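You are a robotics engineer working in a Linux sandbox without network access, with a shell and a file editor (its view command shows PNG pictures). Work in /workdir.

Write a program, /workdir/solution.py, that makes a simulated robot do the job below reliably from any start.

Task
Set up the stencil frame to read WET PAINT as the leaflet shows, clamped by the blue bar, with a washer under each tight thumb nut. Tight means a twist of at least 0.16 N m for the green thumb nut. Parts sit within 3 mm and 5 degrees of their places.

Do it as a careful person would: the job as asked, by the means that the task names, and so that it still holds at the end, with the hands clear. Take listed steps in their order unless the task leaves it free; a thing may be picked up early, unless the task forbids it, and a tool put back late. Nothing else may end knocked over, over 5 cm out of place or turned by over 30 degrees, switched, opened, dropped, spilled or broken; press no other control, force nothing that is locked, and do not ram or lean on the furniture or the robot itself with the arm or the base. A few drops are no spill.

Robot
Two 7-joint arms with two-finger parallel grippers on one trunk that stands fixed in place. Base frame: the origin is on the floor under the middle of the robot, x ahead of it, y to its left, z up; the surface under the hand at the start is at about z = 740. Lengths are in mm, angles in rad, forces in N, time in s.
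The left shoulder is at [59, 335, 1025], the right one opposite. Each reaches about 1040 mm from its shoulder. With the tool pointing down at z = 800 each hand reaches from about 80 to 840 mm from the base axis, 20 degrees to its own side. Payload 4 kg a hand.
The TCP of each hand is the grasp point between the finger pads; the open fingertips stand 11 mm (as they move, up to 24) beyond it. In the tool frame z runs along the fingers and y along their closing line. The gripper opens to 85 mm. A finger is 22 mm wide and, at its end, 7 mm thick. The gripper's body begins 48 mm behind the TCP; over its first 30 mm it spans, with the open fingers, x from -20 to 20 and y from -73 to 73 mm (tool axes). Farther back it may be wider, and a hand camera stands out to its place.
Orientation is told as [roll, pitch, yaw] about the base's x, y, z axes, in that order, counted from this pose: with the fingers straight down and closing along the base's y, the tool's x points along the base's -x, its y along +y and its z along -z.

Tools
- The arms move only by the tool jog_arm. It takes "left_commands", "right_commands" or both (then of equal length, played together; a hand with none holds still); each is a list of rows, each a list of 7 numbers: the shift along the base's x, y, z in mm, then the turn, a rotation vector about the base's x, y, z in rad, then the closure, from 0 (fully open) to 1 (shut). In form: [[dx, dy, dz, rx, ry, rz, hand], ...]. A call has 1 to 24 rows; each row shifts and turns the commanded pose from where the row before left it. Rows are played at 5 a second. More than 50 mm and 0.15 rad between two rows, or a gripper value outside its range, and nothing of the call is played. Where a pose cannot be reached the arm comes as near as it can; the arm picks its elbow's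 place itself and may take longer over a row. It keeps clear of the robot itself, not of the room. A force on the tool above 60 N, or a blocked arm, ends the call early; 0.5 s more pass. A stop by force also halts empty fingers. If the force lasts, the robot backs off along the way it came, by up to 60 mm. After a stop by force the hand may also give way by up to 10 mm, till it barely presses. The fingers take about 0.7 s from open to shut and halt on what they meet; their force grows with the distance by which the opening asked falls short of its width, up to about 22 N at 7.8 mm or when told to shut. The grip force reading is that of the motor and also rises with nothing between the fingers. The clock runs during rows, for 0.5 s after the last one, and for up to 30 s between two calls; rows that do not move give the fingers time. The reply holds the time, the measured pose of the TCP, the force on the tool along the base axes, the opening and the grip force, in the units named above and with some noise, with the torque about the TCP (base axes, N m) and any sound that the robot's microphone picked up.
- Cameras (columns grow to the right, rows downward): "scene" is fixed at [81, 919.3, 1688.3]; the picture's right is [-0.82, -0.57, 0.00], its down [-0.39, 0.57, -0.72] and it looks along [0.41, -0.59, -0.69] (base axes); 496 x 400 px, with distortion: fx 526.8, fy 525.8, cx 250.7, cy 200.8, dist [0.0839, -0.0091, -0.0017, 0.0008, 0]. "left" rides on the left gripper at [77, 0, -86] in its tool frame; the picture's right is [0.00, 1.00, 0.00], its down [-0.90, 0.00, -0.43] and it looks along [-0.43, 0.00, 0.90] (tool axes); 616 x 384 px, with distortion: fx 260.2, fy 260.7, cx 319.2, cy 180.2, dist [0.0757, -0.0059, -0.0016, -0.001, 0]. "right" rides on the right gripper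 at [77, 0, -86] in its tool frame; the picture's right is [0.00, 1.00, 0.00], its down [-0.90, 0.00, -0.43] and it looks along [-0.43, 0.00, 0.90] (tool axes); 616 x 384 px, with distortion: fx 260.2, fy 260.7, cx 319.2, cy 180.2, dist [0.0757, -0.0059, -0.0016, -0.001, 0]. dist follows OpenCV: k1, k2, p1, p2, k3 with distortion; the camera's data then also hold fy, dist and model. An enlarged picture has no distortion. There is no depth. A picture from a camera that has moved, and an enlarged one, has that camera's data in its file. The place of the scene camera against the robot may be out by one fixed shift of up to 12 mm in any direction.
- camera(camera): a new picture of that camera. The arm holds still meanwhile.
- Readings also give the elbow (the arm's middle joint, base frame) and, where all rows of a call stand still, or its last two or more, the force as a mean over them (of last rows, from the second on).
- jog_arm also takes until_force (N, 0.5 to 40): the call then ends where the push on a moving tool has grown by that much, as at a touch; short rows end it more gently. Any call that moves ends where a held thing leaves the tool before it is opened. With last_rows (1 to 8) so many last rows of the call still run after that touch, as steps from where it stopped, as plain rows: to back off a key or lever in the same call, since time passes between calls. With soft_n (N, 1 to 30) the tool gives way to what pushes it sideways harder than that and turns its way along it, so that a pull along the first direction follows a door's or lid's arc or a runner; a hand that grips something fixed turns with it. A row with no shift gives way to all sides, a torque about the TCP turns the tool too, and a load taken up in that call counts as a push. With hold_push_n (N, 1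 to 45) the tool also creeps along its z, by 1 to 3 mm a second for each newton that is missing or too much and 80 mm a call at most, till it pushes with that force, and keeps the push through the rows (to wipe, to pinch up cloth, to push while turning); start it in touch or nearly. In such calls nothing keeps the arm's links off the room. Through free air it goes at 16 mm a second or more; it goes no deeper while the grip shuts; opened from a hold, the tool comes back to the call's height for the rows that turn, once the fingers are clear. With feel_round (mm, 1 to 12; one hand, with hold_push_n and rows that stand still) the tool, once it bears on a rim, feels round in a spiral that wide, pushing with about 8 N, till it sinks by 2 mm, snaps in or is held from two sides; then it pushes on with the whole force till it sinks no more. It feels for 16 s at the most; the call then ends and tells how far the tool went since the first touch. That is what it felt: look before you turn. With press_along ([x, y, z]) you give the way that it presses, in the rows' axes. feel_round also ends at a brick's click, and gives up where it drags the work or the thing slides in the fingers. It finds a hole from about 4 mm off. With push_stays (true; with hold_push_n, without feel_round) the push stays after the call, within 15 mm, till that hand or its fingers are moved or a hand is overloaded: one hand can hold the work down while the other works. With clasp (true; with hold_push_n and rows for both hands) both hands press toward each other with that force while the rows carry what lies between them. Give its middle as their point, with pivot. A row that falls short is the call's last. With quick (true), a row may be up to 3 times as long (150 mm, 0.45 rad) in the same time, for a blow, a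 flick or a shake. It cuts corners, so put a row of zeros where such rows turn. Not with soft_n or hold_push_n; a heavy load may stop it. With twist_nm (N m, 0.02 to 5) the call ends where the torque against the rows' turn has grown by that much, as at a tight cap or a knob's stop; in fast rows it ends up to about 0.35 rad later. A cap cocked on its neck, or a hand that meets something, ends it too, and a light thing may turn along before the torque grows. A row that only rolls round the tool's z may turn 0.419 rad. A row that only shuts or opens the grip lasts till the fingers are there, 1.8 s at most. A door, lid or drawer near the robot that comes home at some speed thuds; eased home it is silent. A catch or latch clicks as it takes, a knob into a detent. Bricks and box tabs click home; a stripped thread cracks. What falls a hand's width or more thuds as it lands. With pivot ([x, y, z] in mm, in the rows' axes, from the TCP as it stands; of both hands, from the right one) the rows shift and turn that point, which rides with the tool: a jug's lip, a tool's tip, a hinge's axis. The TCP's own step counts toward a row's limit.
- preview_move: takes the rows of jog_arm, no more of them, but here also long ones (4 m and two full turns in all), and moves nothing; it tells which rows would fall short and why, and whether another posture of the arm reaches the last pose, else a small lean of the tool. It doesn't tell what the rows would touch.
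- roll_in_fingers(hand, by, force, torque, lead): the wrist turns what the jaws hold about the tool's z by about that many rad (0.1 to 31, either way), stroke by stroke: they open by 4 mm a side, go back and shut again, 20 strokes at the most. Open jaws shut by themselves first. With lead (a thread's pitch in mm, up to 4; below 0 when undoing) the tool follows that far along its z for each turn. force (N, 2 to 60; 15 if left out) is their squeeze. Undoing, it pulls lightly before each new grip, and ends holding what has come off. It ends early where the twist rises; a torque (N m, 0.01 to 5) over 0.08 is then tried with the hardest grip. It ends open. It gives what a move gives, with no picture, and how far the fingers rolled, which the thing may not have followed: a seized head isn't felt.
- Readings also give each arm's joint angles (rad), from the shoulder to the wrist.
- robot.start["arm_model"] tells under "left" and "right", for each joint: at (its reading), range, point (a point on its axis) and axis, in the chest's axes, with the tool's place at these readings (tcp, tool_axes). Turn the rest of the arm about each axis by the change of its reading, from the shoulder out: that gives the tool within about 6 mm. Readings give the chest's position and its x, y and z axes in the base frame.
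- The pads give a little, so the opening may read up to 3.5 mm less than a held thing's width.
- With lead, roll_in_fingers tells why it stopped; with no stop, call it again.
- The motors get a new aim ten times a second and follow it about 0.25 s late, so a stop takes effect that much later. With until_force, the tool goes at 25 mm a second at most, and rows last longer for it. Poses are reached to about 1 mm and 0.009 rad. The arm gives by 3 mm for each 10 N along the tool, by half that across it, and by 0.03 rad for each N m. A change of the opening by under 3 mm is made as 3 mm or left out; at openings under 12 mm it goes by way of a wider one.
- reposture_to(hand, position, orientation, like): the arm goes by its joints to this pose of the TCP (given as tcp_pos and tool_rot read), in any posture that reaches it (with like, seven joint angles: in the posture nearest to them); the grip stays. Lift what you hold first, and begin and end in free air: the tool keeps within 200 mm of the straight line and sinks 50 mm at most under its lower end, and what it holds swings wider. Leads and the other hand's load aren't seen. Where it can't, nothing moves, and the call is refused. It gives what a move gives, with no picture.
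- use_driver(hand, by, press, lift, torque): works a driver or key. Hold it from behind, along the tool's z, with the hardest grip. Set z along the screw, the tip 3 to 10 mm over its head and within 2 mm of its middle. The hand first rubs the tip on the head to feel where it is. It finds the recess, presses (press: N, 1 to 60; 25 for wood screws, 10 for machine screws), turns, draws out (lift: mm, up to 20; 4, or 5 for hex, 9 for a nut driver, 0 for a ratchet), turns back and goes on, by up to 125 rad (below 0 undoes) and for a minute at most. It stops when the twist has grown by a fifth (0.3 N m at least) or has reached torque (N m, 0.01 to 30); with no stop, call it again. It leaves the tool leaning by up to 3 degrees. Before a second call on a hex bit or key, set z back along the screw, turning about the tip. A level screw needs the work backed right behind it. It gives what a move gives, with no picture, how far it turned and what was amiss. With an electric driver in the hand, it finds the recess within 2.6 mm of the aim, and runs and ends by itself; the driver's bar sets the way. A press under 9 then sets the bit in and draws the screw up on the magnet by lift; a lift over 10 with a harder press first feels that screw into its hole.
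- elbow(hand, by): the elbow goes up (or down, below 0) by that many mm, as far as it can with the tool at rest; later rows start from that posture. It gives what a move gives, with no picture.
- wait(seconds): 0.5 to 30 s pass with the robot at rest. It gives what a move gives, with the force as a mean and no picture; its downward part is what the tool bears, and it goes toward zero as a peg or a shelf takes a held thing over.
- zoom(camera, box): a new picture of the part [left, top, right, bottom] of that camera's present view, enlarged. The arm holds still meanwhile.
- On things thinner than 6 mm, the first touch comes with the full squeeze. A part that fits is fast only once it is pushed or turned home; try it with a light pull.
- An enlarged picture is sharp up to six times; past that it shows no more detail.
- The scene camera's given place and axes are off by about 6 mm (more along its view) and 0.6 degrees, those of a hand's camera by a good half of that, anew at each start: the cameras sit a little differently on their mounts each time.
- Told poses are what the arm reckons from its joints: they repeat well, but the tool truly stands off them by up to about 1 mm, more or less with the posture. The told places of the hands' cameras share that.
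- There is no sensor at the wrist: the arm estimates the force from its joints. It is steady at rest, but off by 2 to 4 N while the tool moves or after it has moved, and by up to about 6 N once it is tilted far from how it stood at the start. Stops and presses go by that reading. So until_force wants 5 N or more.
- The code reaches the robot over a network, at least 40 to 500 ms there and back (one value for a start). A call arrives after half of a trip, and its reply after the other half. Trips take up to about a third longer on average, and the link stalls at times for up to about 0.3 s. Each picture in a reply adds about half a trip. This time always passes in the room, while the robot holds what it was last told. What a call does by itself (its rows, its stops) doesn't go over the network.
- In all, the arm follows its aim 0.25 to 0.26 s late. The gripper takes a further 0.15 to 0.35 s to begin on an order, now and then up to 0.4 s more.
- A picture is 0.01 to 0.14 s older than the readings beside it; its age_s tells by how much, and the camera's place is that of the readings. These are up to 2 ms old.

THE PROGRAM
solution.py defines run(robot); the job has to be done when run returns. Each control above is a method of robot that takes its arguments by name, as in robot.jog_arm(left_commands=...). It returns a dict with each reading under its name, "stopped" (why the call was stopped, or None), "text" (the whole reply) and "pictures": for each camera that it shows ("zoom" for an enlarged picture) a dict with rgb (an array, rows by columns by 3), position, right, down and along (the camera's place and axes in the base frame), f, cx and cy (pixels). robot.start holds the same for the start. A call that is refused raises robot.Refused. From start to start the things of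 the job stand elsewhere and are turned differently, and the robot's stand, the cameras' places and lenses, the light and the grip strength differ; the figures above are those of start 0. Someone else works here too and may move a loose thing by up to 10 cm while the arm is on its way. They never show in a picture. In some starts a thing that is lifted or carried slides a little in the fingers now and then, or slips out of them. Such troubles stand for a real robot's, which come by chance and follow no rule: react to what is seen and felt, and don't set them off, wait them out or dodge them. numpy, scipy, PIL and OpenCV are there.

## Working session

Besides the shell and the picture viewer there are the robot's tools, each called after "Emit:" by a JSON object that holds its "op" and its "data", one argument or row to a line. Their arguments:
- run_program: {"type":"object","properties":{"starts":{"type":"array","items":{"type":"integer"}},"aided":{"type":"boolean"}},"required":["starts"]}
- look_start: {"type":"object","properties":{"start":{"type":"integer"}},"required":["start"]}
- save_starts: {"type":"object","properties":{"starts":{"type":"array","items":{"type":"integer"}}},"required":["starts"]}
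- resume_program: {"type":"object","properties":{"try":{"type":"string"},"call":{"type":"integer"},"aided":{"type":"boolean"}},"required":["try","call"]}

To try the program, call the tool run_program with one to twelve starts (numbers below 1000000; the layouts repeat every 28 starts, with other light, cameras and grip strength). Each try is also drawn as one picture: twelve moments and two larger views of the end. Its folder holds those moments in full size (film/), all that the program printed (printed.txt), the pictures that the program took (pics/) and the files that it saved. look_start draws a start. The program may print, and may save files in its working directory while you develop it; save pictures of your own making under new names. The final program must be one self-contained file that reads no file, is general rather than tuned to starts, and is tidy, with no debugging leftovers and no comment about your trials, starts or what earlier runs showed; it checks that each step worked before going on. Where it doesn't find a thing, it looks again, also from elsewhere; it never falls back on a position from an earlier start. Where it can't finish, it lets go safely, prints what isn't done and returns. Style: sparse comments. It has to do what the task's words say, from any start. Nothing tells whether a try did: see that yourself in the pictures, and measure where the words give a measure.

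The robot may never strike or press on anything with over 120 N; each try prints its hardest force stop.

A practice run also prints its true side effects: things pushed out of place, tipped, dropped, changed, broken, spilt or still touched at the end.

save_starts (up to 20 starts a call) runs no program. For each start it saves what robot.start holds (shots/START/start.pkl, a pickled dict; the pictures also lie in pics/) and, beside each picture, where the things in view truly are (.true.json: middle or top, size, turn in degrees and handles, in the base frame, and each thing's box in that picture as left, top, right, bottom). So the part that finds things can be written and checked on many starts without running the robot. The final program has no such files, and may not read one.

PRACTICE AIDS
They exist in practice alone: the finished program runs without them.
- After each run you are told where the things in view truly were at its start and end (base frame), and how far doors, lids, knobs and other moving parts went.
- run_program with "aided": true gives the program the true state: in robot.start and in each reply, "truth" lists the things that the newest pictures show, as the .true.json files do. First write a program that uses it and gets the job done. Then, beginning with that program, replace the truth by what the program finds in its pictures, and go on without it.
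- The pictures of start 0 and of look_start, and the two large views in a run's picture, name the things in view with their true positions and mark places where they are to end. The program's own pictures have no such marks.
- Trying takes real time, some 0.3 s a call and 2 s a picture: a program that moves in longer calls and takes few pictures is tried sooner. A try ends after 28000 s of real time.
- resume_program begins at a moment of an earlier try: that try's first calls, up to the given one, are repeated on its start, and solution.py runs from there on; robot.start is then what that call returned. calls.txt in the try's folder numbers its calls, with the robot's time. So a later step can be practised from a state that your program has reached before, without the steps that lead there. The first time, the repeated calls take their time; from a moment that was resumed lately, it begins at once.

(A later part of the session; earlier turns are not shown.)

Emit:
{"op": "run_program", "data": {
  "starts": [1]
}}

```text
start 1: the program ran to its end; ended at 995 s after 523 calls; force stops 0; side effects: none; picture: runs/028_start1/film.png
truly, at the start (base frame, mm): stencil frame middle [576.0, 231.0, 761.0], turned -89.0 degrees; letter stencil middle [696.0, 81.0, 748.0], turned -94.0 degrees; letter stencil middle [681.0, 337.0, 748.0], turned -91.0 degrees; letter stencil middle [770.0, -80.0, 748.0], turned 55.0 degrees; blank stencil middle [697.0, 195.0, 748.0], turned -92.0 degrees; letter stencil middle [761.0, 503.0, 748.0], turned 53.0 degrees; letter stencil middle [689.0, 15.0, 748.0], turned -101.0 degrees; letter stencil middle [689.0, 256.0, 748.0], turned -84.0 degrees; letter stencil middle [686.0, 396.0, 748.0], turned -85.0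 degrees; letter stencil middle [693.0, 139.0, 748.0], turned -89.0 degrees; blue clamp bar middle [397.0, 197.0, 746.0], turned -81.0 degrees; steel washer middle [653.0, 508.0, 757.0], turned 59.0 degrees; steel washer middle [632.0, -83.0, 757.0], turned 86.0 degrees; green thumb nut middle [593.0, 572.0, 748.0], turned -135.0 degrees; green thumb nut middle [507.0, -52.0, 748.0], turned 99.0 degrees; orange end disc middle [520.0, -240.0, 745.0], turned 90.0 degrees
truly, at the end (base frame, mm): stencil frame middle [577.0, 231.0, 761.0], turned -89.0 degrees; letter stencil middle [574.0, 379.0, 759.0], turned -89.0 degrees; letter stencil middle [574.0, 342.0, 759.0], turned -89.0 degrees; letter stencil middle [579.0, 83.0, 759.0], turned -89.0 degrees; blank stencil middle [576.0, 268.0, 759.0], turned -90.0 degrees; letter stencil middle [576.0, 231.0, 759.0], turned -90.0 degrees; letter stencil middle [577.0, 194.0, 759.0], turned -89.0 degrees; letter stencil middle [577.0, 157.0, 759.0], turned -90.0 degrees; letter stencil middle [578.0, 120.0, 759.0], turned -89.0 degrees; letter stencil middle [575.0, 305.0, 759.0], turned -90.0 degrees; blue clamp bar middle [595.0, 231.0, 759.0], turned 91.0 degrees; steel washer middle [592.0, 421.0, 766.0], turned -179.0 degrees; green thumb nut middle [591.0, 421.0, 775.0], turned -150.0 degrees; green thumb nut middle [598.0, 41.0, 775.0], turned -37.0 degrees; narrow blue ring middle [480.0, -455.0, 746.0], turned 90.0 degrees; narrow blue ring middle [530.0, -325.0, 746.0], turned 90.0 degrees
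74 grip r nut q1.00 s0.73 (-0.2 0.2 1.3 | 0.02 0.60 -0.00)
  miss [[0.73, 0.44, -0.98]]
  #175 frame r frame q1.00 s0.16 (-0.2 0.2 -0.2 | -0.00 0.02 -0.01)
  #176 grip r nut q1.00 s0.68 (-0.4 -0.2 0.1 | 0.01 0.08 0.00)
  miss [[0.39, -0.67, -0.39]]
  #177 frame r frame q1.00 s0.16 (0.0 -0.1 -0.3 | 0.05 -0.00 0.03)
  #178 grip r nut q1.00 s0.70 (0.0 -0.3 0.1 | 0.02 -0.19 0.00)
  miss [[0.28, -0.34, -0.44]]
  #179 frame r frame q1.00 s0.13 (0.1 -0.1 -0.4 | 0.05 0.00 0.02)
  #180 grip r nut q0.98 s0.72 (-0.1 0.4 0.1 | 0.01 0.53 -0.01)
  down False [[-0.19, -0.14, -0.49]]
  roll None 16.581 [ 0.6 -0.5 27. ] 38.3 [0.08, 0.12, 0.04]
  roll None 12.566 [ 0.3 -0.3 26.7] 38.3 [0.14, 0.06, 0.19]
  roll None 2.269 [ 0.1 -0.2 27. ] 38.3 [-0.12, 0.24, 0.24]
  #181 frame r frame q1.00 s0.43 (0.3 0.1 -0.1 | 0.00 0.01 0.09)
  #182 seated r nut q1.00 s0.67 (0.0 -0.1 -0.6 | 0.18 -0.09 -0.00)
  #183 frame l frame q1.00 s0.26 (0.5 0.5 0.9 | 0.07 0.18 0.00)
  #184 seated l nut q1.00 s0.67 (-0.1 -0.1 -0.9 | 0.42 -0.16 0.00)
  roll the twist at the wrist rose to the torque asked for 7.627 [-0.   0.1 26.4] 38.3 [0.1, 0.35, 0.16]
  #185 frame l frame q1.00 s0.41 (-0.1 0.0 -0.1 | 0.00 -0.01 -0.04)
  #186 seated l nut q1.00 s0.65 (-0.0 -0.0 -0.6 | -0.27 -0.36 -0.00)
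  #187 frame l frame q1.00 s0.26 (-0.3 -0.5 0.1 | 0.05 -0.02 -0.01)
  #188 seated l nut q1.00 s0.67 (-0.0 0.0 -0.3 | 0.07 0.13 -0.00)
  roll it turns too hard, or the strokes slip, at about 0.23 N m 5.463 [-0.2  0.3 26.1] 38.3 [-0.22, 0.37, 0.12]
  roll the twist at the wrist rose to the torque asked for 0.035 [-0.   0.6 25.8] 38.0 [-0.26, 0.38, 0.23]
  #189 frame l frame q1.00 s0.20 (-0.5 -0.2 -0.1 | 0.03 0.01 0.08)
  #190 seated l nut q1.00 s0.67 (-0.1 -0.1 -0.7 | 0.48 -0.14 -0.00)
  #191 frame l frame q1.00 s0.21 (0.5 0.6 -0.0 | -0.03 0.02 -0.04)
  #192 seated l nut q1.00 s0.67 (-0.0 -0.0 -0.4 | 0.18 0.15 0.00)
  roll the twist at the wrist rose to the torque asked for 0.0 [ 0.  -0.9 27.4] 38.9 [-0.63, 0.47, 0.24]
  #193 frame l frame q1.00 s0.21 (0.3 -0.1 -0.1 | 0.05 -0.00 -0.00)
  #194 seated l nut q1.00 s0.67 (-0.1 -0.0 -0.5 | -0.02 0.13 0.00)
  #195 frame l frame q1.00 s0.27 (-0.5 -0.5 0.5 | -0.09 -0.10 0.09)
  #196 seated l nut q1.00 s0.67 (-0.1 0.1 -0.6 | -0.61 -0.00 0.00)
  roll the twist at the wrist rose to the torque asked for 0.209 [ 0.1 -0.4 28.1] 38.3 [-0.23, 0.36, 0.21]
  #197 frame l frame q1.00 s0.27 (-0.1 -0.1 0.2 | -0.02 -0.03 -0.00)
  #198 seated l nut q1.00 s0.65 (-0.1 0.0 -0.6 | -0.03 0.01 -0.00)
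```

```bash
cd /workdir && ls && wc -l src/* && cat mk.sh && cat src/a_core.py src/b_shapes.py
```

```text
__pycache__
base.py
cal.pkl
cal0.npy
dat.py
lay.py
mk.sh
mo.py
montage.py
off.py
pics
runs
shots
solution.py
src
src_bak1
start0
t1.py
t2.py
t3.py
tb.py
   97 src/a_core.py
  141 src/b_shapes.py
  271 src/c_view.py
  122 src/d_hand.py
  262 src/e_bench.py
  435 src/f_job.py
   30 src/y_debug.py
 1358 total
cd /workdir; cat src/[a-f]_*.py src/y_debug.py > solution.py; python -m py_compile solution.py
"""Set up the stencil frame to read WET PAINT, clamp it, and tighten both thumb nuts."""
from collections import namedtuple
from itertools import product

import cv2
import numpy as np
from scipy.ndimage import grey_opening, maximum_filter
from scipy.spatial.transform import Rotation

PI = np.pi
UP = np.array([0.0, 0.0, 1.0])
inv = np.linalg.inv
norm = np.linalg.norm


class Trouble(Exception):
    """A step did not work; the caller looks again and retries."""


class FrameLost(Trouble):
    """The frame doesn't show where it is expected."""


# ---------------------------------------------------------------- poses

def pose(place=(0, 0, 0), yaw=0.0, lean=(0, 0, 0)):
    T = np.eye(4)
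    T[:3, :3] = (Rotation.from_rotvec(np.array(lean, float)) * Rotation.from_euler("z", yaw)).as_matrix()
    T[:3, 3] = place
    return T


DOWN = np.diag([-1.0, 1.0, -1.0, 1.0])
CAMERA = pose((77, 0, -86), PI / 2, (0, -np.radians(25.5), 0))


def tool(place, yaw=0.0, lean=(0, 0, 0)):
    return pose(place, yaw, lean) @ DOWN


def apply(T, points):
    return np.asarray(points, float) @ T[:3, :3].T + T[:3, 3]


def shifted(T, by):
    return pose(by) @ T


def raised(T, by):
    return shifted(T, (0, 0, by))


def twist(x):
    return pose(x[:3], 0.0, x[3:6])


def untwist(T):
    return np.r_[T[:3, 3], Rotation.from_matrix(T[:3, :3]).as_rotvec()]


def tilt_of(T):
    return np.arccos(np.clip(T[2, 2], -1, 1))


def yaw_and_lean(T):
    axis = np.cross(UP, T[:3, 2])
    lean = axis / max(norm(axis), 1e-9) * tilt_of(T)
    level = Rotation.from_rotvec(-lean).as_matrix() @ T[:3, :3]
    return np.arctan2(level[1, 0], level[0, 0]), lean


def yaw_of(T):
    return yaw_and_lean(T)[0]


def bearing(vector):
    return np.arctan2(vector[1], vector[0])


def apart(A, B):
    return norm(A[:2, 3] - B[:2, 3])


def grid(*axes):
    return np.stack(np.meshgrid(*axes, indexing="ij"), -1).reshape(-1, len(axes)).astype(float)


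def unit(vectors):
    return vectors / np.maximum(norm(vectors, axis=-1, keepdims=True), 1e-9)


def box_gap(points, T, box):
    """How far each point lies outside the box; below zero inside it."""
    local = apply(inv(T), points)
    out = np.maximum(np.array(box[0]) - local, local - np.array(box[1]))
    return norm(np.maximum(out, 0), axis=-1) + np.minimum(out.max(-1), 0)


# ---------------------------------------------------------------- shapes of the parts

BENCH = 740.0
FRAME_TOP, PIN_TOP, STUD_TOP = 11.0, 19.0, 43.0
PITCH, PIN_V, STUD_U, STUD_V, LIP_V = 37.0, 31.0, 190.0, 18.0, -37.0
TEXT = "WET PAINT"
STROKES = {
    "W": [[(-10.3, 4), (-5.2, -22), (0, -1.5), (5.2, -22), (10.3, 4)]],
    "E": [[(-7.4, 4), (-7.4, -22)], [(-1.5, 4), (7.6, 4)], [(-1.5, -9), (4.6, -9)], [(-1.5, -22), (7.6, -22)]],
    "T": [[(-9, 4), (9, 4)], [(0, 4), (0, -22)]],
    "P": [[(-6.5, 4), (-6.5, -22)], [(0, 4.2), (5, 3.2), (8.5, -1), (8.5, -5), (5, -9.5), (0, -10.6)]],
    "A": [[(-9.5, -22), (0, 4)], [(4, -4), (9.8, -22)], [(0, -14.2), (7, -14.2)]],
    "I": [[(-4.6, 4), (4.6, 4)], [(0, 4), (0, -22)], [(-4.6, -22), (4.6, -22)]],
    "N": [[(-7.7, -22), (-7.7, 4), (7.9, -22), (7.9, 4)]],
    " ": [],
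}

# An edge row holds a point and the normals of the two faces that meet there.
Edges = namedtuple("Edges", "rows colour sign behind", defaults=(1, ()))
Shape = namedtuple("Shape", "name edges boxes level")


def line(corners, pitch, gap=1.5):
    """Points and outward normals along a line that has the material on its left."""
    rows = []
    for a, b in zip(np.array(corners[:-1], float), np.array(corners[1:], float)):
        length, way = norm(b - a), unit(b - a)
        steps = np.linspace(gap, length - gap, max(2, round(length / pitch)))
        rows += [[*(a + s * way), way[1], -way[0]] for s in steps]
    return np.array(rows)


def oblong(u0, v0, u1, v1, pitch, gap=1.5):
    return line([(u0, v0), (u1, v0), (u1, v1), (u0, v1), (u0, v0)], pitch, gap)


def circle(u, v, radius, count):
    """A negative radius makes a hole."""
    angles = (np.arange(count) + 0.5) * 2 * PI / count
    normals = np.c_[np.cos(angles), np.sin(angles)]
    return np.c_[(u, v) + radius * normals, normals]


def brim(rim, z, facing=1):
    one = np.ones((len(rim), 1))
    return np.hstack([rim[:, :2], z * one, facing * one * UP, rim[:, 2:], 0 * one])


def walls(rim, low, high):
    return np.vstack([brim(rim, low, -1), brim(rim, high)])


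def face(rim, z):
    """The outline of a top face, which counts from every side."""
    rows = brim(rim, z)
    rows[:, 6:] = 0.01 * rows[:, 6:] - UP
    return rows


def post(u, v, radius, heights):
    rim = circle(u, v, radius, 16)
    before, after = (np.c_[unit(rim[:, 2:] + np.roll(rim[:, 2:], k, 0)), np.zeros(16)] for k in (1, -1))
    return np.vstack([np.c_[rim[:, :2], np.full(16, z), before, after] for z in heights])


def frame_shape(free_slots=range(9), with_pins=True):
    window = oblong(-166, -28, 166, 10, 6, 3) * (1, 1, -1, -1)
    window = window[np.isin(np.round(window[:, 0] / PITCH) + 4, free_slots)]
    ends = np.vstack([line([(206, -46), (206, 46)], 3, 9), line([(-206, 46), (-206, -46)], 3, 9)])
    edges = [Edges(face(np.vstack([oblong(-206, -46, 206, 46, 6, 9), ends, window]), FRAME_TOP), "light")]
    pins = [(PITCH * (slot - 4) + side, PIN_V, 2.5) for slot in free_slots for side in (-10, 10)]
    if pins and with_pins:
        rows = [np.vstack([brim(circle(*pin, 16), FRAME_TOP, -1), post(*pin, FRAME_TOP + np.r_[1:4])]) for pin in pins]
        edges.append(Edges(np.vstack(rows), "light", -1))
    studs = [((u - 3, STUD_V - 3, 0), (u + 3, STUD_V + 3, STUD_TOP)) for u in (-STUD_U, STUD_U)]
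    row_of_pins = ((-161, PIN_V - 2.5, 0), (161, PIN_V + 2.5, PIN_TOP))
    return Shape("frame", edges, [((-206, -46, 0), (206, 46, FRAME_TOP)), row_of_pins, *studs], FRAME_TOP)


FRAME = frame_shape()
PLATE, LIP = ((-18, -36, 0), (18, 38, 2)), ((-18, -38, 0), (18, -36, 16))
STENCIL = Shape("stencil", [
    Edges(face(np.vstack([line([(18, -36), (18, 38), (-18, 38), (-18, -36)], 2.5),
                          circle(-10, PIN_V, -3, 10), circle(10, PIN_V, -3, 10)]), 1.9), "lit yellow", 1, [LIP]),
    Edges(np.vstack([walls(line([(-18, -38), (18, -38)], 2.5), 0, 16), brim(line([(18, -36), (-18, -36)], 2.5), 16),
                     [[18 * u, LIP_V + v, z, u, 0, 0, 0, v, 0] for u, v, z in product((-1, 1), (-1, 1), (5, 9, 13))]]),
          "yellow", 1, [PLATE]),
], [PLATE, LIP], 2.0)

BAR = Shape("bar", [
    Edges(walls(np.vstack([line([(-202, -7.5), (202, -7.5)], 4), line([(202, -7.5), (202, 7.5)], 1.2),
                           line([(202, 7.5), (-202, 7.5)], 4), line([(-202, 7.5), (-202, -7.5)], 1.2)]), 0, 12),
          "blue"),
    Edges(face(np.vstack([circle(u, 0, -4.2, 16) for u in (-STUD_U, STUD_U)]), 12), "light"),
], [((-202, -7.5, 0), (202, 7.5, 12))], 6.0)

WASHER = Shape("washer", [
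    Edges(walls(np.vstack([circle(0, 0, 10, 48), circle(0, 0, -3.4, 20)]), 0.3, 1.8), "any"),
], [((-10, -10, 0), (10, 10, 2))], 2.0)

RIDGE, UNDER_WASHER = ((-4, -17, 0), (4, 17, 16)), ((-10, -10, 16), (10, 10, 18))
REST = Shape("rest", [
    Edges(walls(oblong(-20, -20, 20, 20, 2.5, 2), 0, 6), "wood", 1, [RIDGE, UNDER_WASHER]),
    Edges(face(oblong(-4, -17, 4, 17, 1.5), 16), "any", 1, [UNDER_WASHER]),
], [((-20, -20, 0), (20, 20, 6)), RIDGE], 6.0)

NUT = Shape("nut", [
    Edges(np.vstack([walls(circle(0, 0, 12.8, 40), 6.4, 15.4), post(0, 0, 13, (9, 13))]), "green"),
    Edges(face(circle(0, 0, -3.1, 16), 16), "light"),
], [((-13, -13, 0), (13, 13, 16))], 16.0)


def tip_reach(opening):
    return np.interp(opening, [0, 12, 26, 42, 85], [24.0, 24.4, 23.8, 22.2, 10.7])


def finger_boxes(opening):
    """Pad, finger and links of both sides, in the tool frame."""
    inner, tip = opening / 2, tip_reach(opening)
    sizes = [(11.2, 7.5, 38, 0), (8, 15.5, 60, 10), (13, 34, 80, 40), (15, 46, 100, 56), (20, 64, 125, 72)]
    return [((-x, min(side * inner, side * (inner + y)), tip - back), (x, max(side * inner, side * (inner + y)), tip - front))
            for side in (-1, 1) for x, y, back, front in sizes]


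def box_points(box, pitch=25.0):
    return grid(*[np.linspace(a, b, int((b - a) / pitch) + 2) for a, b in zip(*box)])


def finger_points(opening):
    pad, finger, _, _, _, other_pad, other_finger, _, _, _ = finger_boxes(opening)
    return np.vstack([box_points(box, 7.0) for box in (pad, finger, other_pad, other_finger)])


def hand_points(opening):
    """The outside of fingers, links, camera and wrist, in the tool frame."""
    links = [(x, side * (y + opening / 4), z) for x, side, (y, z) in
             product((-14, 14), (-1, 1), ((12, 24), (20, 10), (32, -18), (46, -42), (62, -62), (62, -100)))]
    wrist = [np.c_[circle(0, 0, 46, 12)[:, :2], np.full(12, z)] for z in range(-100, -360, -35)]
    return np.vstack([links, box_points(((50, -24, -120), (100, 24, -82))), *wrist])
```

```bash
cd /workdir && cat src/c_view.py
```

```text
# ---------------------------------------------------------------- seeing

Fit = namedtuple("Fit", "T quality seen mount")


def blocked(eye, points, solids, margin):
    """Whether the line of sight through each point meets one of the boxes."""
    hit = np.zeros(len(points), bool)
    for T, (low, high) in solids:
        back = inv(T)
        start = apply(back, eye)
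        way = apply(back, points) - start + 1e-9
        a, b = (np.array(low) - margin - start) / way, (np.array(high) + margin - start) / way
        hit |= np.maximum(np.minimum(a, b).max(1), 0) < np.maximum(a, b).min(1)
    return hit


class View:
    def __init__(self, picture, hand):
        self.picture, self.tint, self.f = picture, hand.tint, picture["f"]
        self.size = np.array(picture["rgb"].shape[1::-1])
        told = np.eye(4)
        left, _, right = np.linalg.svd(np.array([picture["right"], picture["down"], picture["along"]], float).T)
        told[:3, :3], told[:3, 3] = left @ right, picture["position"]
        self.tool, self.T = told @ inv(CAMERA), told @ hand.mount
        self.fingers = [(self.tool, box) for box in finger_boxes(hand.width)]
        self.margin = 0.9 if hand.calibrated else 6.0
        self.layers = {}

    def project(self, points, T=None):
        local = apply(inv(self.T if T is None else T), points)
        depth = np.maximum(local[..., 2], 1.0)
        x, y = np.clip(local[..., 0] / depth, -2.5, 2.5), np.clip(local[..., 1] / depth, -2.5, 2.5)
        if "dist" in self.picture:
            k1, k2, p1, p2, k3 = self.picture["dist"]
            r2 = np.minimum(x * x + y * y, 4.0)
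            grow = 1 + r2 * (k1 + r2 * (k2 + r2 * k3))
            x, y = (x * grow + 2 * p1 * x * y + p2 * (r2 + 2 * x * x),
                    y * grow + 2 * p2 * x * y + p1 * (r2 + 2 * y * y))
        return np.stack([self.picture["cx"] - 0.5 + self.f * x,
                         self.picture["cy"] - 0.5 + self.picture.get("fy", self.f) * y], -1)

    def shows(self, points, solids=(), border=4):
        pixels = self.project(points)
        shown = ((pixels > border) & (pixels < self.size - 1 - border)).all(1)
        shown &= apply(inv(self.T), points)[:, 2] > 20
        shown[shown] = ~(blocked(self.T[:3, 3], points[shown], self.fingers, self.margin)
                         | blocked(self.T[:3, 3], points[shown], solids, 1.2))
        return shown

    def layer(self, colour):
        """A picture in which the colour stands about one above the bench."""
        if colour not in self.layers:
            rgb = cv2.GaussianBlur((self.picture["rgb"] / self.tint).astype(np.float32), (0, 0), 0.7)
            total = rgb.sum(2) + 20
            r, g, b = np.moveaxis(rgb / total[..., None], 2, 0)
            around = cv2.GaussianBlur(total, (0, 0), 12)
            light = 2 * total / around
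            if colour == "any":
                layer = np.dstack([1.5 * light, 14 * (r - g), 14 * (g - b)])
            elif colour in ("light", "total"):
                layer = light if colour == "light" else total
            elif colour == "lit yellow":  # unlike a hue, this doesn't spread into the dark beside it
                paint = np.maximum(r + g - 2 * b, 0) * total
                layer = paint / np.maximum(cv2.blur(maximum_filter(paint, 13), (7, 7)), 0.35 * around)
            else:
                layer = np.clip({"yellow": (r + g - 2 * b) / 0.7, "wood": (r - 1.5 * g + 0.5 * b) / 0.08, "blue": (b - r) / 0.22,
                                 "green": (g - np.maximum(r, b)) / 0.13}[colour], 0, 1)
            self.layers[colour] = layer.astype(np.float32)
        return self.layers[colour]

    def sample(self, colour, pixels):
        pixels = pixels.astype(np.float32)
        values = cv2.remap(self.layer(colour), pixels[..., 0], pixels[..., 1], cv2.INTER_LINEAR,
                           borderMode=cv2.BORDER_REPLICATE)
        return np.atleast_3d(values)

    def plan(self, colour, centre, half, step, solids=()):
        """The layer redrawn from above on the level of centre, and where it is valid."""
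        marks = step * np.arange(-half, half + 1)
        points = centre + grid(marks, marks, [0])
        size = (len(marks), len(marks))
        return self.sample(colour, self.project(points).reshape(*size, 2)), self.shows(points, solids).reshape(size)

    def outline(self, edges, T):
        """The edge points that bound the part from this side: places, tangents and outward directions."""
        points, first, second = np.split(edges.rows, 3, axis=1)
        eye = apply(inv(T), self.T[:3, 3])
        keep = (((eye - points) * first).sum(1) > 0) != (((eye - points) * second).sum(1) > 0)
        keep &= ~blocked(eye, points, [(np.eye(4), box) for box in edges.behind], 0.4)
        turned = unit(np.stack([np.cross(first, second), first + second])[:, keep]) @ T[:3, :3].T
        return apply(T, points[keep]), turned[0], turned[1]

    def trace(self, edges, T, reach, solids):
        """Look across each expected edge for the real one."""
        points, along, outward = self.outline(edges, T)
        shown = self.shows(points, solids)
        if not shown.any():
            return np.zeros((0, 9)), len(points)
        points, along, outward = points[shown], along[shown], outward[shown]
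        pixels = self.project(points)
        normals = unit(self.project(points + 0.2 * along) - pixels)[:, ::-1] * (1, -1)
        normals *= np.sign(((self.project(points + 0.2 * outward) - pixels) * normals).sum(1))[:, None]
        scale = self.f / apply(inv(self.T), points)[:, 2]
        step = np.maximum(reach * scale / 8, 0.5)
        marks = np.arange(-11, 12)
        across = self.sample(edges.colour, pixels[:, None] + (step[:, None] * marks)[..., None] * normals[:, None])
        drop = (across[:, :-4] + across[:, 1:-3] - across[:, 3:-1] - across[:, 4:]) / 2
        drop = norm(drop, axis=2) if edges.colour == "any" else edges.sign * drop[..., 0]
        before, peak, after = drop[:, :-2], drop[:, 1:-1], drop[:, 2:]
        appeal = np.where((peak >= before) & (peak >= after), np.tanh(2 * peak), 0) * np.exp(-(marks[3:-3] / 9) ** 2)
        best = np.arange(len(points)), appeal.argmax(1)
        bend = np.minimum(before[best] - 2 * peak[best] + after[best], -1e-6)
        offset = (best[1] - 8 + np.clip((before[best] - after[best]) / (2 * bend), -0.5, 0.5)) * step
        found = (appeal[best] > 0) & (peak[best] > 0.13)
        return np.c_[apply(inv(T), points), pixels + offset[:, None] * normals, normals, scale, found], len(shown)


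def fit(shape, views, T, spread, reaches=(4, 2.5, 1.5, 1.0), solids=(), about=np.eye(4)):
    """Move the shape onto the edges seen. The spread allows for three shifts and three turns in the axes of
    about, which are told in the shape's own; six more are for the camera's mount."""
    spread = np.r_[spread, 0.25]
    x, homes = np.zeros(len(spread)), [view.T for view in views]

    def placed(x):
        return T @ about @ twist(x) @ inv(about), twist(x[6:]) if len(x) > 7 else np.eye(4)

    def misses(x):
        at, mount = placed(x)
        gaps = [(view.project(apply(at, rows[:, :3]), home @ mount) - rows[:, 3:5]) * rows[:, 5:7]
                for view, home, rows in zip(views, homes, traced)]
        return np.vstack(gaps).sum(1) + x[-1]  # blur makes a part look a little fatter or thinner

    for reach in reaches:
        at, mount = placed(x)
        traced, expected = [], 0
        for view, home in zip(views, homes):
            view.T = home @ mount
            traces = [view.trace(edges, at, reach, solids) for edges in shape.edges]
            view.T = home
            traced.append(np.vstack([rows for rows, _ in traces]))
            expected += sum(count for _, count in traces)
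        scale, found = np.vstack(traced)[:, 7:].T
        if found.sum() < 8:
            return Fit(T, 0.0, 0.0, np.eye(4))
        noise = np.maximum(0.4, 0.12 * scale)
        slope = np.array([misses(x + 1e-3 * way) for way in np.diag(spread)]).T
        miss = misses(x)
        slope, change = (slope - miss[:, None]) / 1e-3, np.zeros(len(x))
        for width in (1.0, 0.5, 0.3, 0.2, 0.2):
            left = (miss + slope @ change) / np.maximum(2 * noise, width * reach * scale)
            weight = found / noise ** 2 / (1 + left ** 2) ** 2 * min(1.0, 100 * len(views) / found.sum())
            change = -np.linalg.solve(slope.T @ (weight[:, None] * slope) + np.eye(len(x)),
                                      slope.T @ (weight * miss) + x / spread)
        x += change * spread
    close = (found > 0) & (abs(misses(x)) < np.maximum(1.0, 0.5 * scale))
    at, mount = placed(x)
    return Fit(at, close.mean(), len(close) / expected, mount)


def search(shape, view, centre, radius, step, yaws, solids=()):
    """Try the shape lying flat at each place and yaw near centre; returns the best poses with their scores."""
    level = np.array(centre, float) + shape.level * UP
    eye, outlines = view.T[:3, 3], []

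    def flat(points):
        return (eye + (points - eye) * (level[2] - eye[2]) / (points[:, 2:] - eye[2]) - level)[:, :2]

    for yaw, edges in product(yaws, shape.edges):
        points, along, outward = view.outline(edges, pose(centre, yaw))
        normals = unit(flat(points + 0.2 * along) - flat(points))[:, ::-1] * (1, -1)
        normals *= edges.sign * np.sign(((flat(points + 0.2 * outward) - flat(points)) * normals).sum(1))[:, None]
        ways = np.round(bearing(normals.T) * 8 / PI).astype(int) % 16
        outlines.append((edges.colour, np.round(flat(points) / step).astype(int), ways))
    span = int(radius / step)
    rim = min(max(abs(cells).max(initial=0) for _, cells, _ in outlines), 150)
    strength = {}
    for colour in {edges.colour for edges in shape.edges}:
        plan, valid = view.plan(colour, level, span + rim, step, solids)
        dx, dy = np.gradient(np.atleast_3d(cv2.GaussianBlur(plan, (0, 0), 0.8)), axis=(0, 1))
        for way in range(16):
            drop = -4 * (dx * np.cos(way * PI / 8) + dy * np.sin(way * PI / 8))
            drop *= (drop ** 2 / (16 * (dx ** 2 + dy ** 2) + 1e-6)) ** 2
            drop = norm(drop, axis=2) if colour == "any" else drop[..., 0]
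            strength[colour, way] = (np.tanh(1.5 * drop) * valid).astype(np.float32)
    scores = np.zeros((len(yaws), 2 * span + 1, 2 * span + 1), np.float32)
    for k, score in enumerate(scores):
        groups = outlines[k * len(shape.edges):(k + 1) * len(shape.edges)]
        for colour, cells, ways in groups:
            for (i, j), way in zip(np.clip(cells, -rim, rim) + rim, ways):
                score += strength[colour, way][i:i + 2 * span + 1, j:j + 2 * span + 1]
        score /= max(1, sum(len(ways) for _, _, ways in groups))
    best, top = scores.argmax(0), scores.max(0)
    peaks = sorted(zip(*np.nonzero((top == maximum_filter(top, int(30 / step))) & (top > 0.15))), key=lambda c: -top[c])
    return [(top[i, j], pose(centre + step * np.array([i - span, j - span, 0]), yaws[best[i, j]])) for i, j in peaks[:6]]


class Chart:
    """One wide view redrawn as a map of the bench."""
    XS, YS = np.arange(160, 940, 4.0), np.arange(-640, 720, 4.0)

    def __init__(self, view, frame):
        points = grid(self.XS, self.YS, [BENCH])
        self.view, self.pixels = view, view.project(points).reshape(len(self.XS), -1, 2)
        self.shown = view.shows(points).reshape(len(self.XS), -1)
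        on_frame = blocked(view.T[:3, 3], points, [(frame, ((-206, -46, 0), (206, 46, FRAME_TOP)))], 5)
        total, yellow = self.colour("total"), self.colour("yellow")
        level = np.median(total[self.shown & (self.XS < 720)[:, None] & (abs(self.YS) < 500)])
        pale = (total > 1.35 * level) | ((total > 0.9 * level) & (self.colour("wood") > 0.25))
        white = self.shown & ~on_frame.reshape(self.shown.shape) & pale & (yellow < 0.25) & (self.XS > 650)[:, None]
        white = cv2.morphologyEx(white.astype(np.uint8), cv2.MORPH_OPEN, np.ones((2, 2), np.uint8))
        count, labels, stats, _ = cv2.connectedComponentsWithStats(white, connectivity=4)
        self.paper, self.front = np.zeros(white.shape, bool), np.full(len(self.YS), np.inf)
        for k in range(1, count):
            if stats[k, cv2.CC_STAT_AREA] > 200 and stats[k, [cv2.CC_STAT_TOP, cv2.CC_STAT_HEIGHT]].sum() > len(self.XS) - 30:
                hull = cv2.convexHull(cv2.findNonZero((labels == k).astype(np.uint8)))
                sheet = cv2.fillConvexPoly(np.zeros_like(white), hull, 1) > 0
                first = np.where(sheet.any(0), sheet.argmax(0), len(self.XS) - 1)
                foot = (first < first.min() + 6) & sheet.any(0) & self.shown[first - 2, np.arange(len(first))]
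                self.front = np.minimum(self.front, np.where(foot, self.XS[first], np.inf))
                self.paper |= sheet

    def colour(self, name):
        return self.view.sample(name, self.pixels)[..., 0]

    def patches(self, colour, size):
        mask = (self.colour(colour) > 0.6) & self.shown & ~self.paper
        heat = cv2.GaussianBlur(mask.astype(np.float32), (0, 0), size / 12)
        peaks = np.argwhere((heat == maximum_filter(heat, size // 4)) & (heat > 0.4))
        return [np.array([self.XS[i], self.YS[j], BENCH]) for i, j in peaks]


class Leaflets:
    """The leaflets as slopes that rise from the near edge of the paper."""
    HEIGHT, RUN = 268.0, 0.5

    def __init__(self, charts):
        fronts = np.sort([chart.front for chart in charts] + [np.full(len(Chart.YS), np.inf)], axis=0)
        self.front = grey_opening(np.where(fronts[1] < fronts[0] + 20, fronts[1], fronts[0]), 25)
        solid = (Chart.XS[:, None] >= self.front).astype(np.uint8)
        outside, inside = (cv2.distanceTransform(mask, cv2.DIST_L2, 5) for mask in (1 - solid, solid))
        self.gaps = np.minimum(4 * (outside - inside) - 2, 500)

    def gap(self, points):
        height = points[:, 2] - BENCH
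        i = np.clip((points[:, 0] - self.RUN * height - Chart.XS[0]) / 4 + 0.5, 0, len(Chart.XS) - 1).astype(int)
        j = np.clip((points[:, 1] - Chart.YS[0]) / 4 + 0.5, 0, len(Chart.YS) - 1).astype(int)
        return np.maximum(0.9 * self.gaps[i, j], height - self.HEIGHT).min()


def read_letter(view, T, solids=()):
    """The letter cut out of a stencil, or None where it can't be told."""
    us, vs = np.arange(-15, 15, 0.5), np.arange(-27, 9, 0.5)
    points = apply(T, grid(us, vs, [1]))
    shown = view.shows(points, [(T, LIP), *solids]).reshape(len(us), -1)
    if shown.mean() < 0.55:
        return None
    yellow = view.sample("yellow", view.project(points).reshape(len(us), -1, 2))[..., 0][shown]
    cut = 1 - yellow / max(np.percentile(yellow, 75), 0.3)
    if (cut > 0.35).mean() < 0.02:
        return " "
    likeness = {}
    for letter in set(TEXT) - {" "}:
        drawn = np.zeros(shown.shape, np.uint8)
        for stroke in STROKES[letter]:
            cv2.polylines(drawn, [np.round((np.array(stroke) + (15, 27)) * 2).astype(np.int32)[:, ::-1].copy()], False, 255, 7)
        likeness[letter] = np.corrcoef(cv2.GaussianBlur(drawn, (0, 0), 1.5)[shown], cut)[0, 1]
    second, first = sorted(likeness, key=likeness.get)[-2:]
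    return first if likeness[first] > 0.6 and likeness[first] > likeness[second] + 0.05 else None
```

```bash
cd /workdir && cat src/d_hand.py src/y_debug.py
```

```text
# ---------------------------------------------------------------- arms

class Hand:
    def __init__(self, robot, name):
        self.robot, self.name = robot, name
        self.side = 1 if name == "left" else -1
        self.mount, self.tint, self.calibrated = np.eye(4), np.ones(3), False
        self.frame = self.view = None  # the stencil frame's pose as this hand reckons it, and its last picture
        self.part = self.grip = self.held_width = None
        self.opening, self.bias = 0.0, np.zeros(3)  # bias: the tool's place by the camera's data, less its told place
        self.read(robot.start)
        joints = np.array(robot.start["arm_model"][name]["point"])
        self.shoulder = joints[1] + robot.start["chest position"]
        self.span = norm(joints[3] - joints[1]) + norm(joints[5] - joints[3])
        self.wrist = norm(joints[5] - robot.start["arm_model"][name]["tcp"])

    def read(self, reply):
        self.T = np.eye(4)
        self.T[:3, :3] = Rotation.from_euler("xyz", reply[self.name + "_tool_rot"]).as_matrix()
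        self.T[:3, 3] = reply[self.name + "_tcp_pos"] + self.bias
        self.T = self.T @ DOWN
        self.width = reply[self.name + "_gripper_width"]
        self.force = norm(reply[self.name + "_contact_force"])
        self.roll = PI - reply[self.name + "_joint angles"][6]
        return reply["stopped"]

    def angles(self, T):
        """Yaw, on the branch that the wrist can take; lean; and how far the wrist is rolled from its stop."""
        yaw, lean = yaw_and_lean(T @ DOWN)
        heading = bearing(apply(T, (0, 0, -self.wrist)) - self.shoulder)
        roll = self.side * (yaw - heading) % (2 * PI)
        if T is self.T:
            roll += 2 * PI * np.round((self.roll - roll) / (2 * PI))
        return heading + self.side * roll, lean, roll

    def reaches(self, T, spare=14.0):
        stretch = norm(apply(T, (0, 0, -self.wrist)) - self.shoulder)
        return 280 < stretch < self.span - spare and 0.3 < self.angles(T)[2] < 2 * PI - 0.45

    def upright(self, place, roll, lean=(0, 0, 0)):
        return tool(place, bearing(np.array(place) - self.shoulder) + self.side * roll, lean)

    def path(self, start, goal, step=40.0, turn=0.14):
        (yaw0, lean0, _), (yaw1, lean1, _) = self.angles(start), self.angles(goal)
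        shift = goal[:3, 3] - start[:3, 3]
        count = int(max(norm(shift) / step, np.hypot(yaw1 - yaw0, norm(lean0) + norm(lean1)) / turn
                        if abs(yaw1 - yaw0) > turn else np.hypot(yaw1 - yaw0, norm(lean1 - lean0)) / turn)) + 1
        way = []
        for s in np.linspace(0, 1, count + 1):
            yaw, first, last = yaw0 + s * (yaw1 - yaw0), lean0, lean1
            if self.part:  # the lean turns along, which keeps the part level
                first, last = apply(pose(yaw=yaw - yaw0), lean0), apply(pose(yaw=yaw - yaw1), lean1)
            way.append(tool(start[:3, 3] + s * shift, yaw, first + s * (last - first)))
        return way

    def slipped(self):
        return self.width < 0.5 * self.held_width

    def jog(self, steps, **options):
        """Play steps of six numbers; True if they ended at a touch that was asked for."""
        rows = [[*map(float, step), float(1 - self.opening / 85)] for step in steps]
        for first in range(0, len(rows), 24):
            stop = self.read(self.robot.jog_arm(**{self.name + "_commands": rows[first:first + 24]}, **options))
            if self.part:
                self.part.T = self.T @ self.grip
                if self.slipped():
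                    raise Trouble("the %s has left the fingers" % self.part.name)
            if stop and "as much as was asked" in stop:
                return True
            if stop and "left the tool" not in stop:
                raise Trouble(stop)
            if stop:
                break
        return False

    def move(self, goal, step=40.0, turn=0.14, **options):
        for _ in range(3):
            way = self.path(self.T, goal, step, turn)
            steps = [np.r_[b[:3, 3] - a[:3, 3], untwist(b @ inv(a))[3:]] for a, b in zip(way, way[1:])]
            if self.jog(steps + [np.zeros(6)], **options):
                return True
            miss = untwist(inv(goal) @ self.T)
            if norm(miss[:3]) < 4 and norm(miss[3:]) < 0.03:
                return False
        raise Trouble("the %s arm can't reach the pose" % self.name)

    def settle(self, goal, points=((0, 0, 0),), within=0.4, tries=8):
        """Work against the joints' dead band till the given tool points stand where the goal has them."""
        for _ in range(tries):
            miss = apply(goal, points) - apply(self.T, points)
            if norm(miss[:, :2], axis=1).max() < within and abs(miss[:, 2]).max() < 3 * within:
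                return
            turn = untwist(goal @ inv(self.T))[3:]
            lever = apply(self.T, points).mean(0) - self.T[:3, 3]
            gain = 0.55 if abs(miss).max() < 2.5 else 0.85
            self.jog([gain * np.r_[miss.mean(0) - np.cross(turn, lever), turn]])
            if self.force > 14:
                raise Trouble("the %s hand has met something" % self.name)
            within *= 1.07

    def rise(self, by):
        self.jog([np.r_[0, 0, by / 3, 0, 0, 0]] * 3)

    def open(self, width):
        self.part, self.opening = None, width
        self.jog([np.zeros(6)])

    def look(self):
        self.view = View(self.robot.camera(camera=self.name)["pictures"][self.name], self)
        self.bias = self.bias + 0.6 * (self.view.tool - self.T)[:3, 3]
        self.T = self.view.tool
        return self.view

    def zoom(self, middle, radius):
        """Enlarge the part of the last view round this point."""
        pixels, size = self.view.project(middle + radius * grid([-1, 1], [-1, 1], [0])), self.view.size
        half = size / 2 * np.clip((np.ptp(pixels, axis=0) / size).max(), 1 / 6, 1)
        centre = np.clip(self.view.project(middle), half, size - half)
        box = [int(round(v)) for v in np.r_[centre - half, centre + half]]
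        return View(self.robot.zoom(camera=self.name, box=box)["pictures"]["zoom"], self)


import pickle, time
_N = [0]
def show(T):
    x = untwist(T)
    return "(%.1f %.1f %.1f | %.2f %.2f %.2f)" % (*x[:3], *np.degrees(yaw_and_lean(T)[1][:2]), np.degrees(yaw_of(T)))
def note(tag, hand, views, items, solids, T):
    _N[0] += 1
    print("  #%d %s %s %s %s" % (_N[0], tag, hand.name[0] if hand else "", " ".join("%s q%.2f s%.2f" % (s.name, f.quality, f.seen) for s, f in items), show(T)), flush=True)
    ims = []
    for view in views:
        im = view.picture["rgb"].copy()
        for shape, f in items:
            home = view.T
            view.T = home @ f.mount
            for e in shape.edges:
                P = view.outline(e, f.T)[0]
                for x, y in view.project(P[view.shows(P, solids)]):
                    im[int(round(y)), int(round(x))] = (255, 0, 0)
            view.T = home
        ims.append(im[:384])
    cv2.imwrite("n%03d.jpg" % _N[0], np.hstack(ims)[..., ::-1], [cv2.IMWRITE_JPEG_QUALITY, 92])
    pickle.dump(([(v.picture, v.T, v.tool, v.tint, v.fingers) for v in views], [(s.name, f.T) for s, f in items], solids), open("n%03d.pkl" % _N[0], "wb"))
def log(*a):
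    print(*a, flush=True)

def dump(job):
    hands = [{k: v for k, v in vars(h).items() if k not in ("robot", "view", "part")} for h in job.hands]
    parts = [(p.shape.name, p.T, p.key, p.rest) for p in job.parts]
    pickle.dump((hands, parts, vars(job.leaflets), [(c.view.picture, c.view.T, c.view.tint, c.paper, c.shown) for c in job.charts]), open("state.pkl", "wb"))
```

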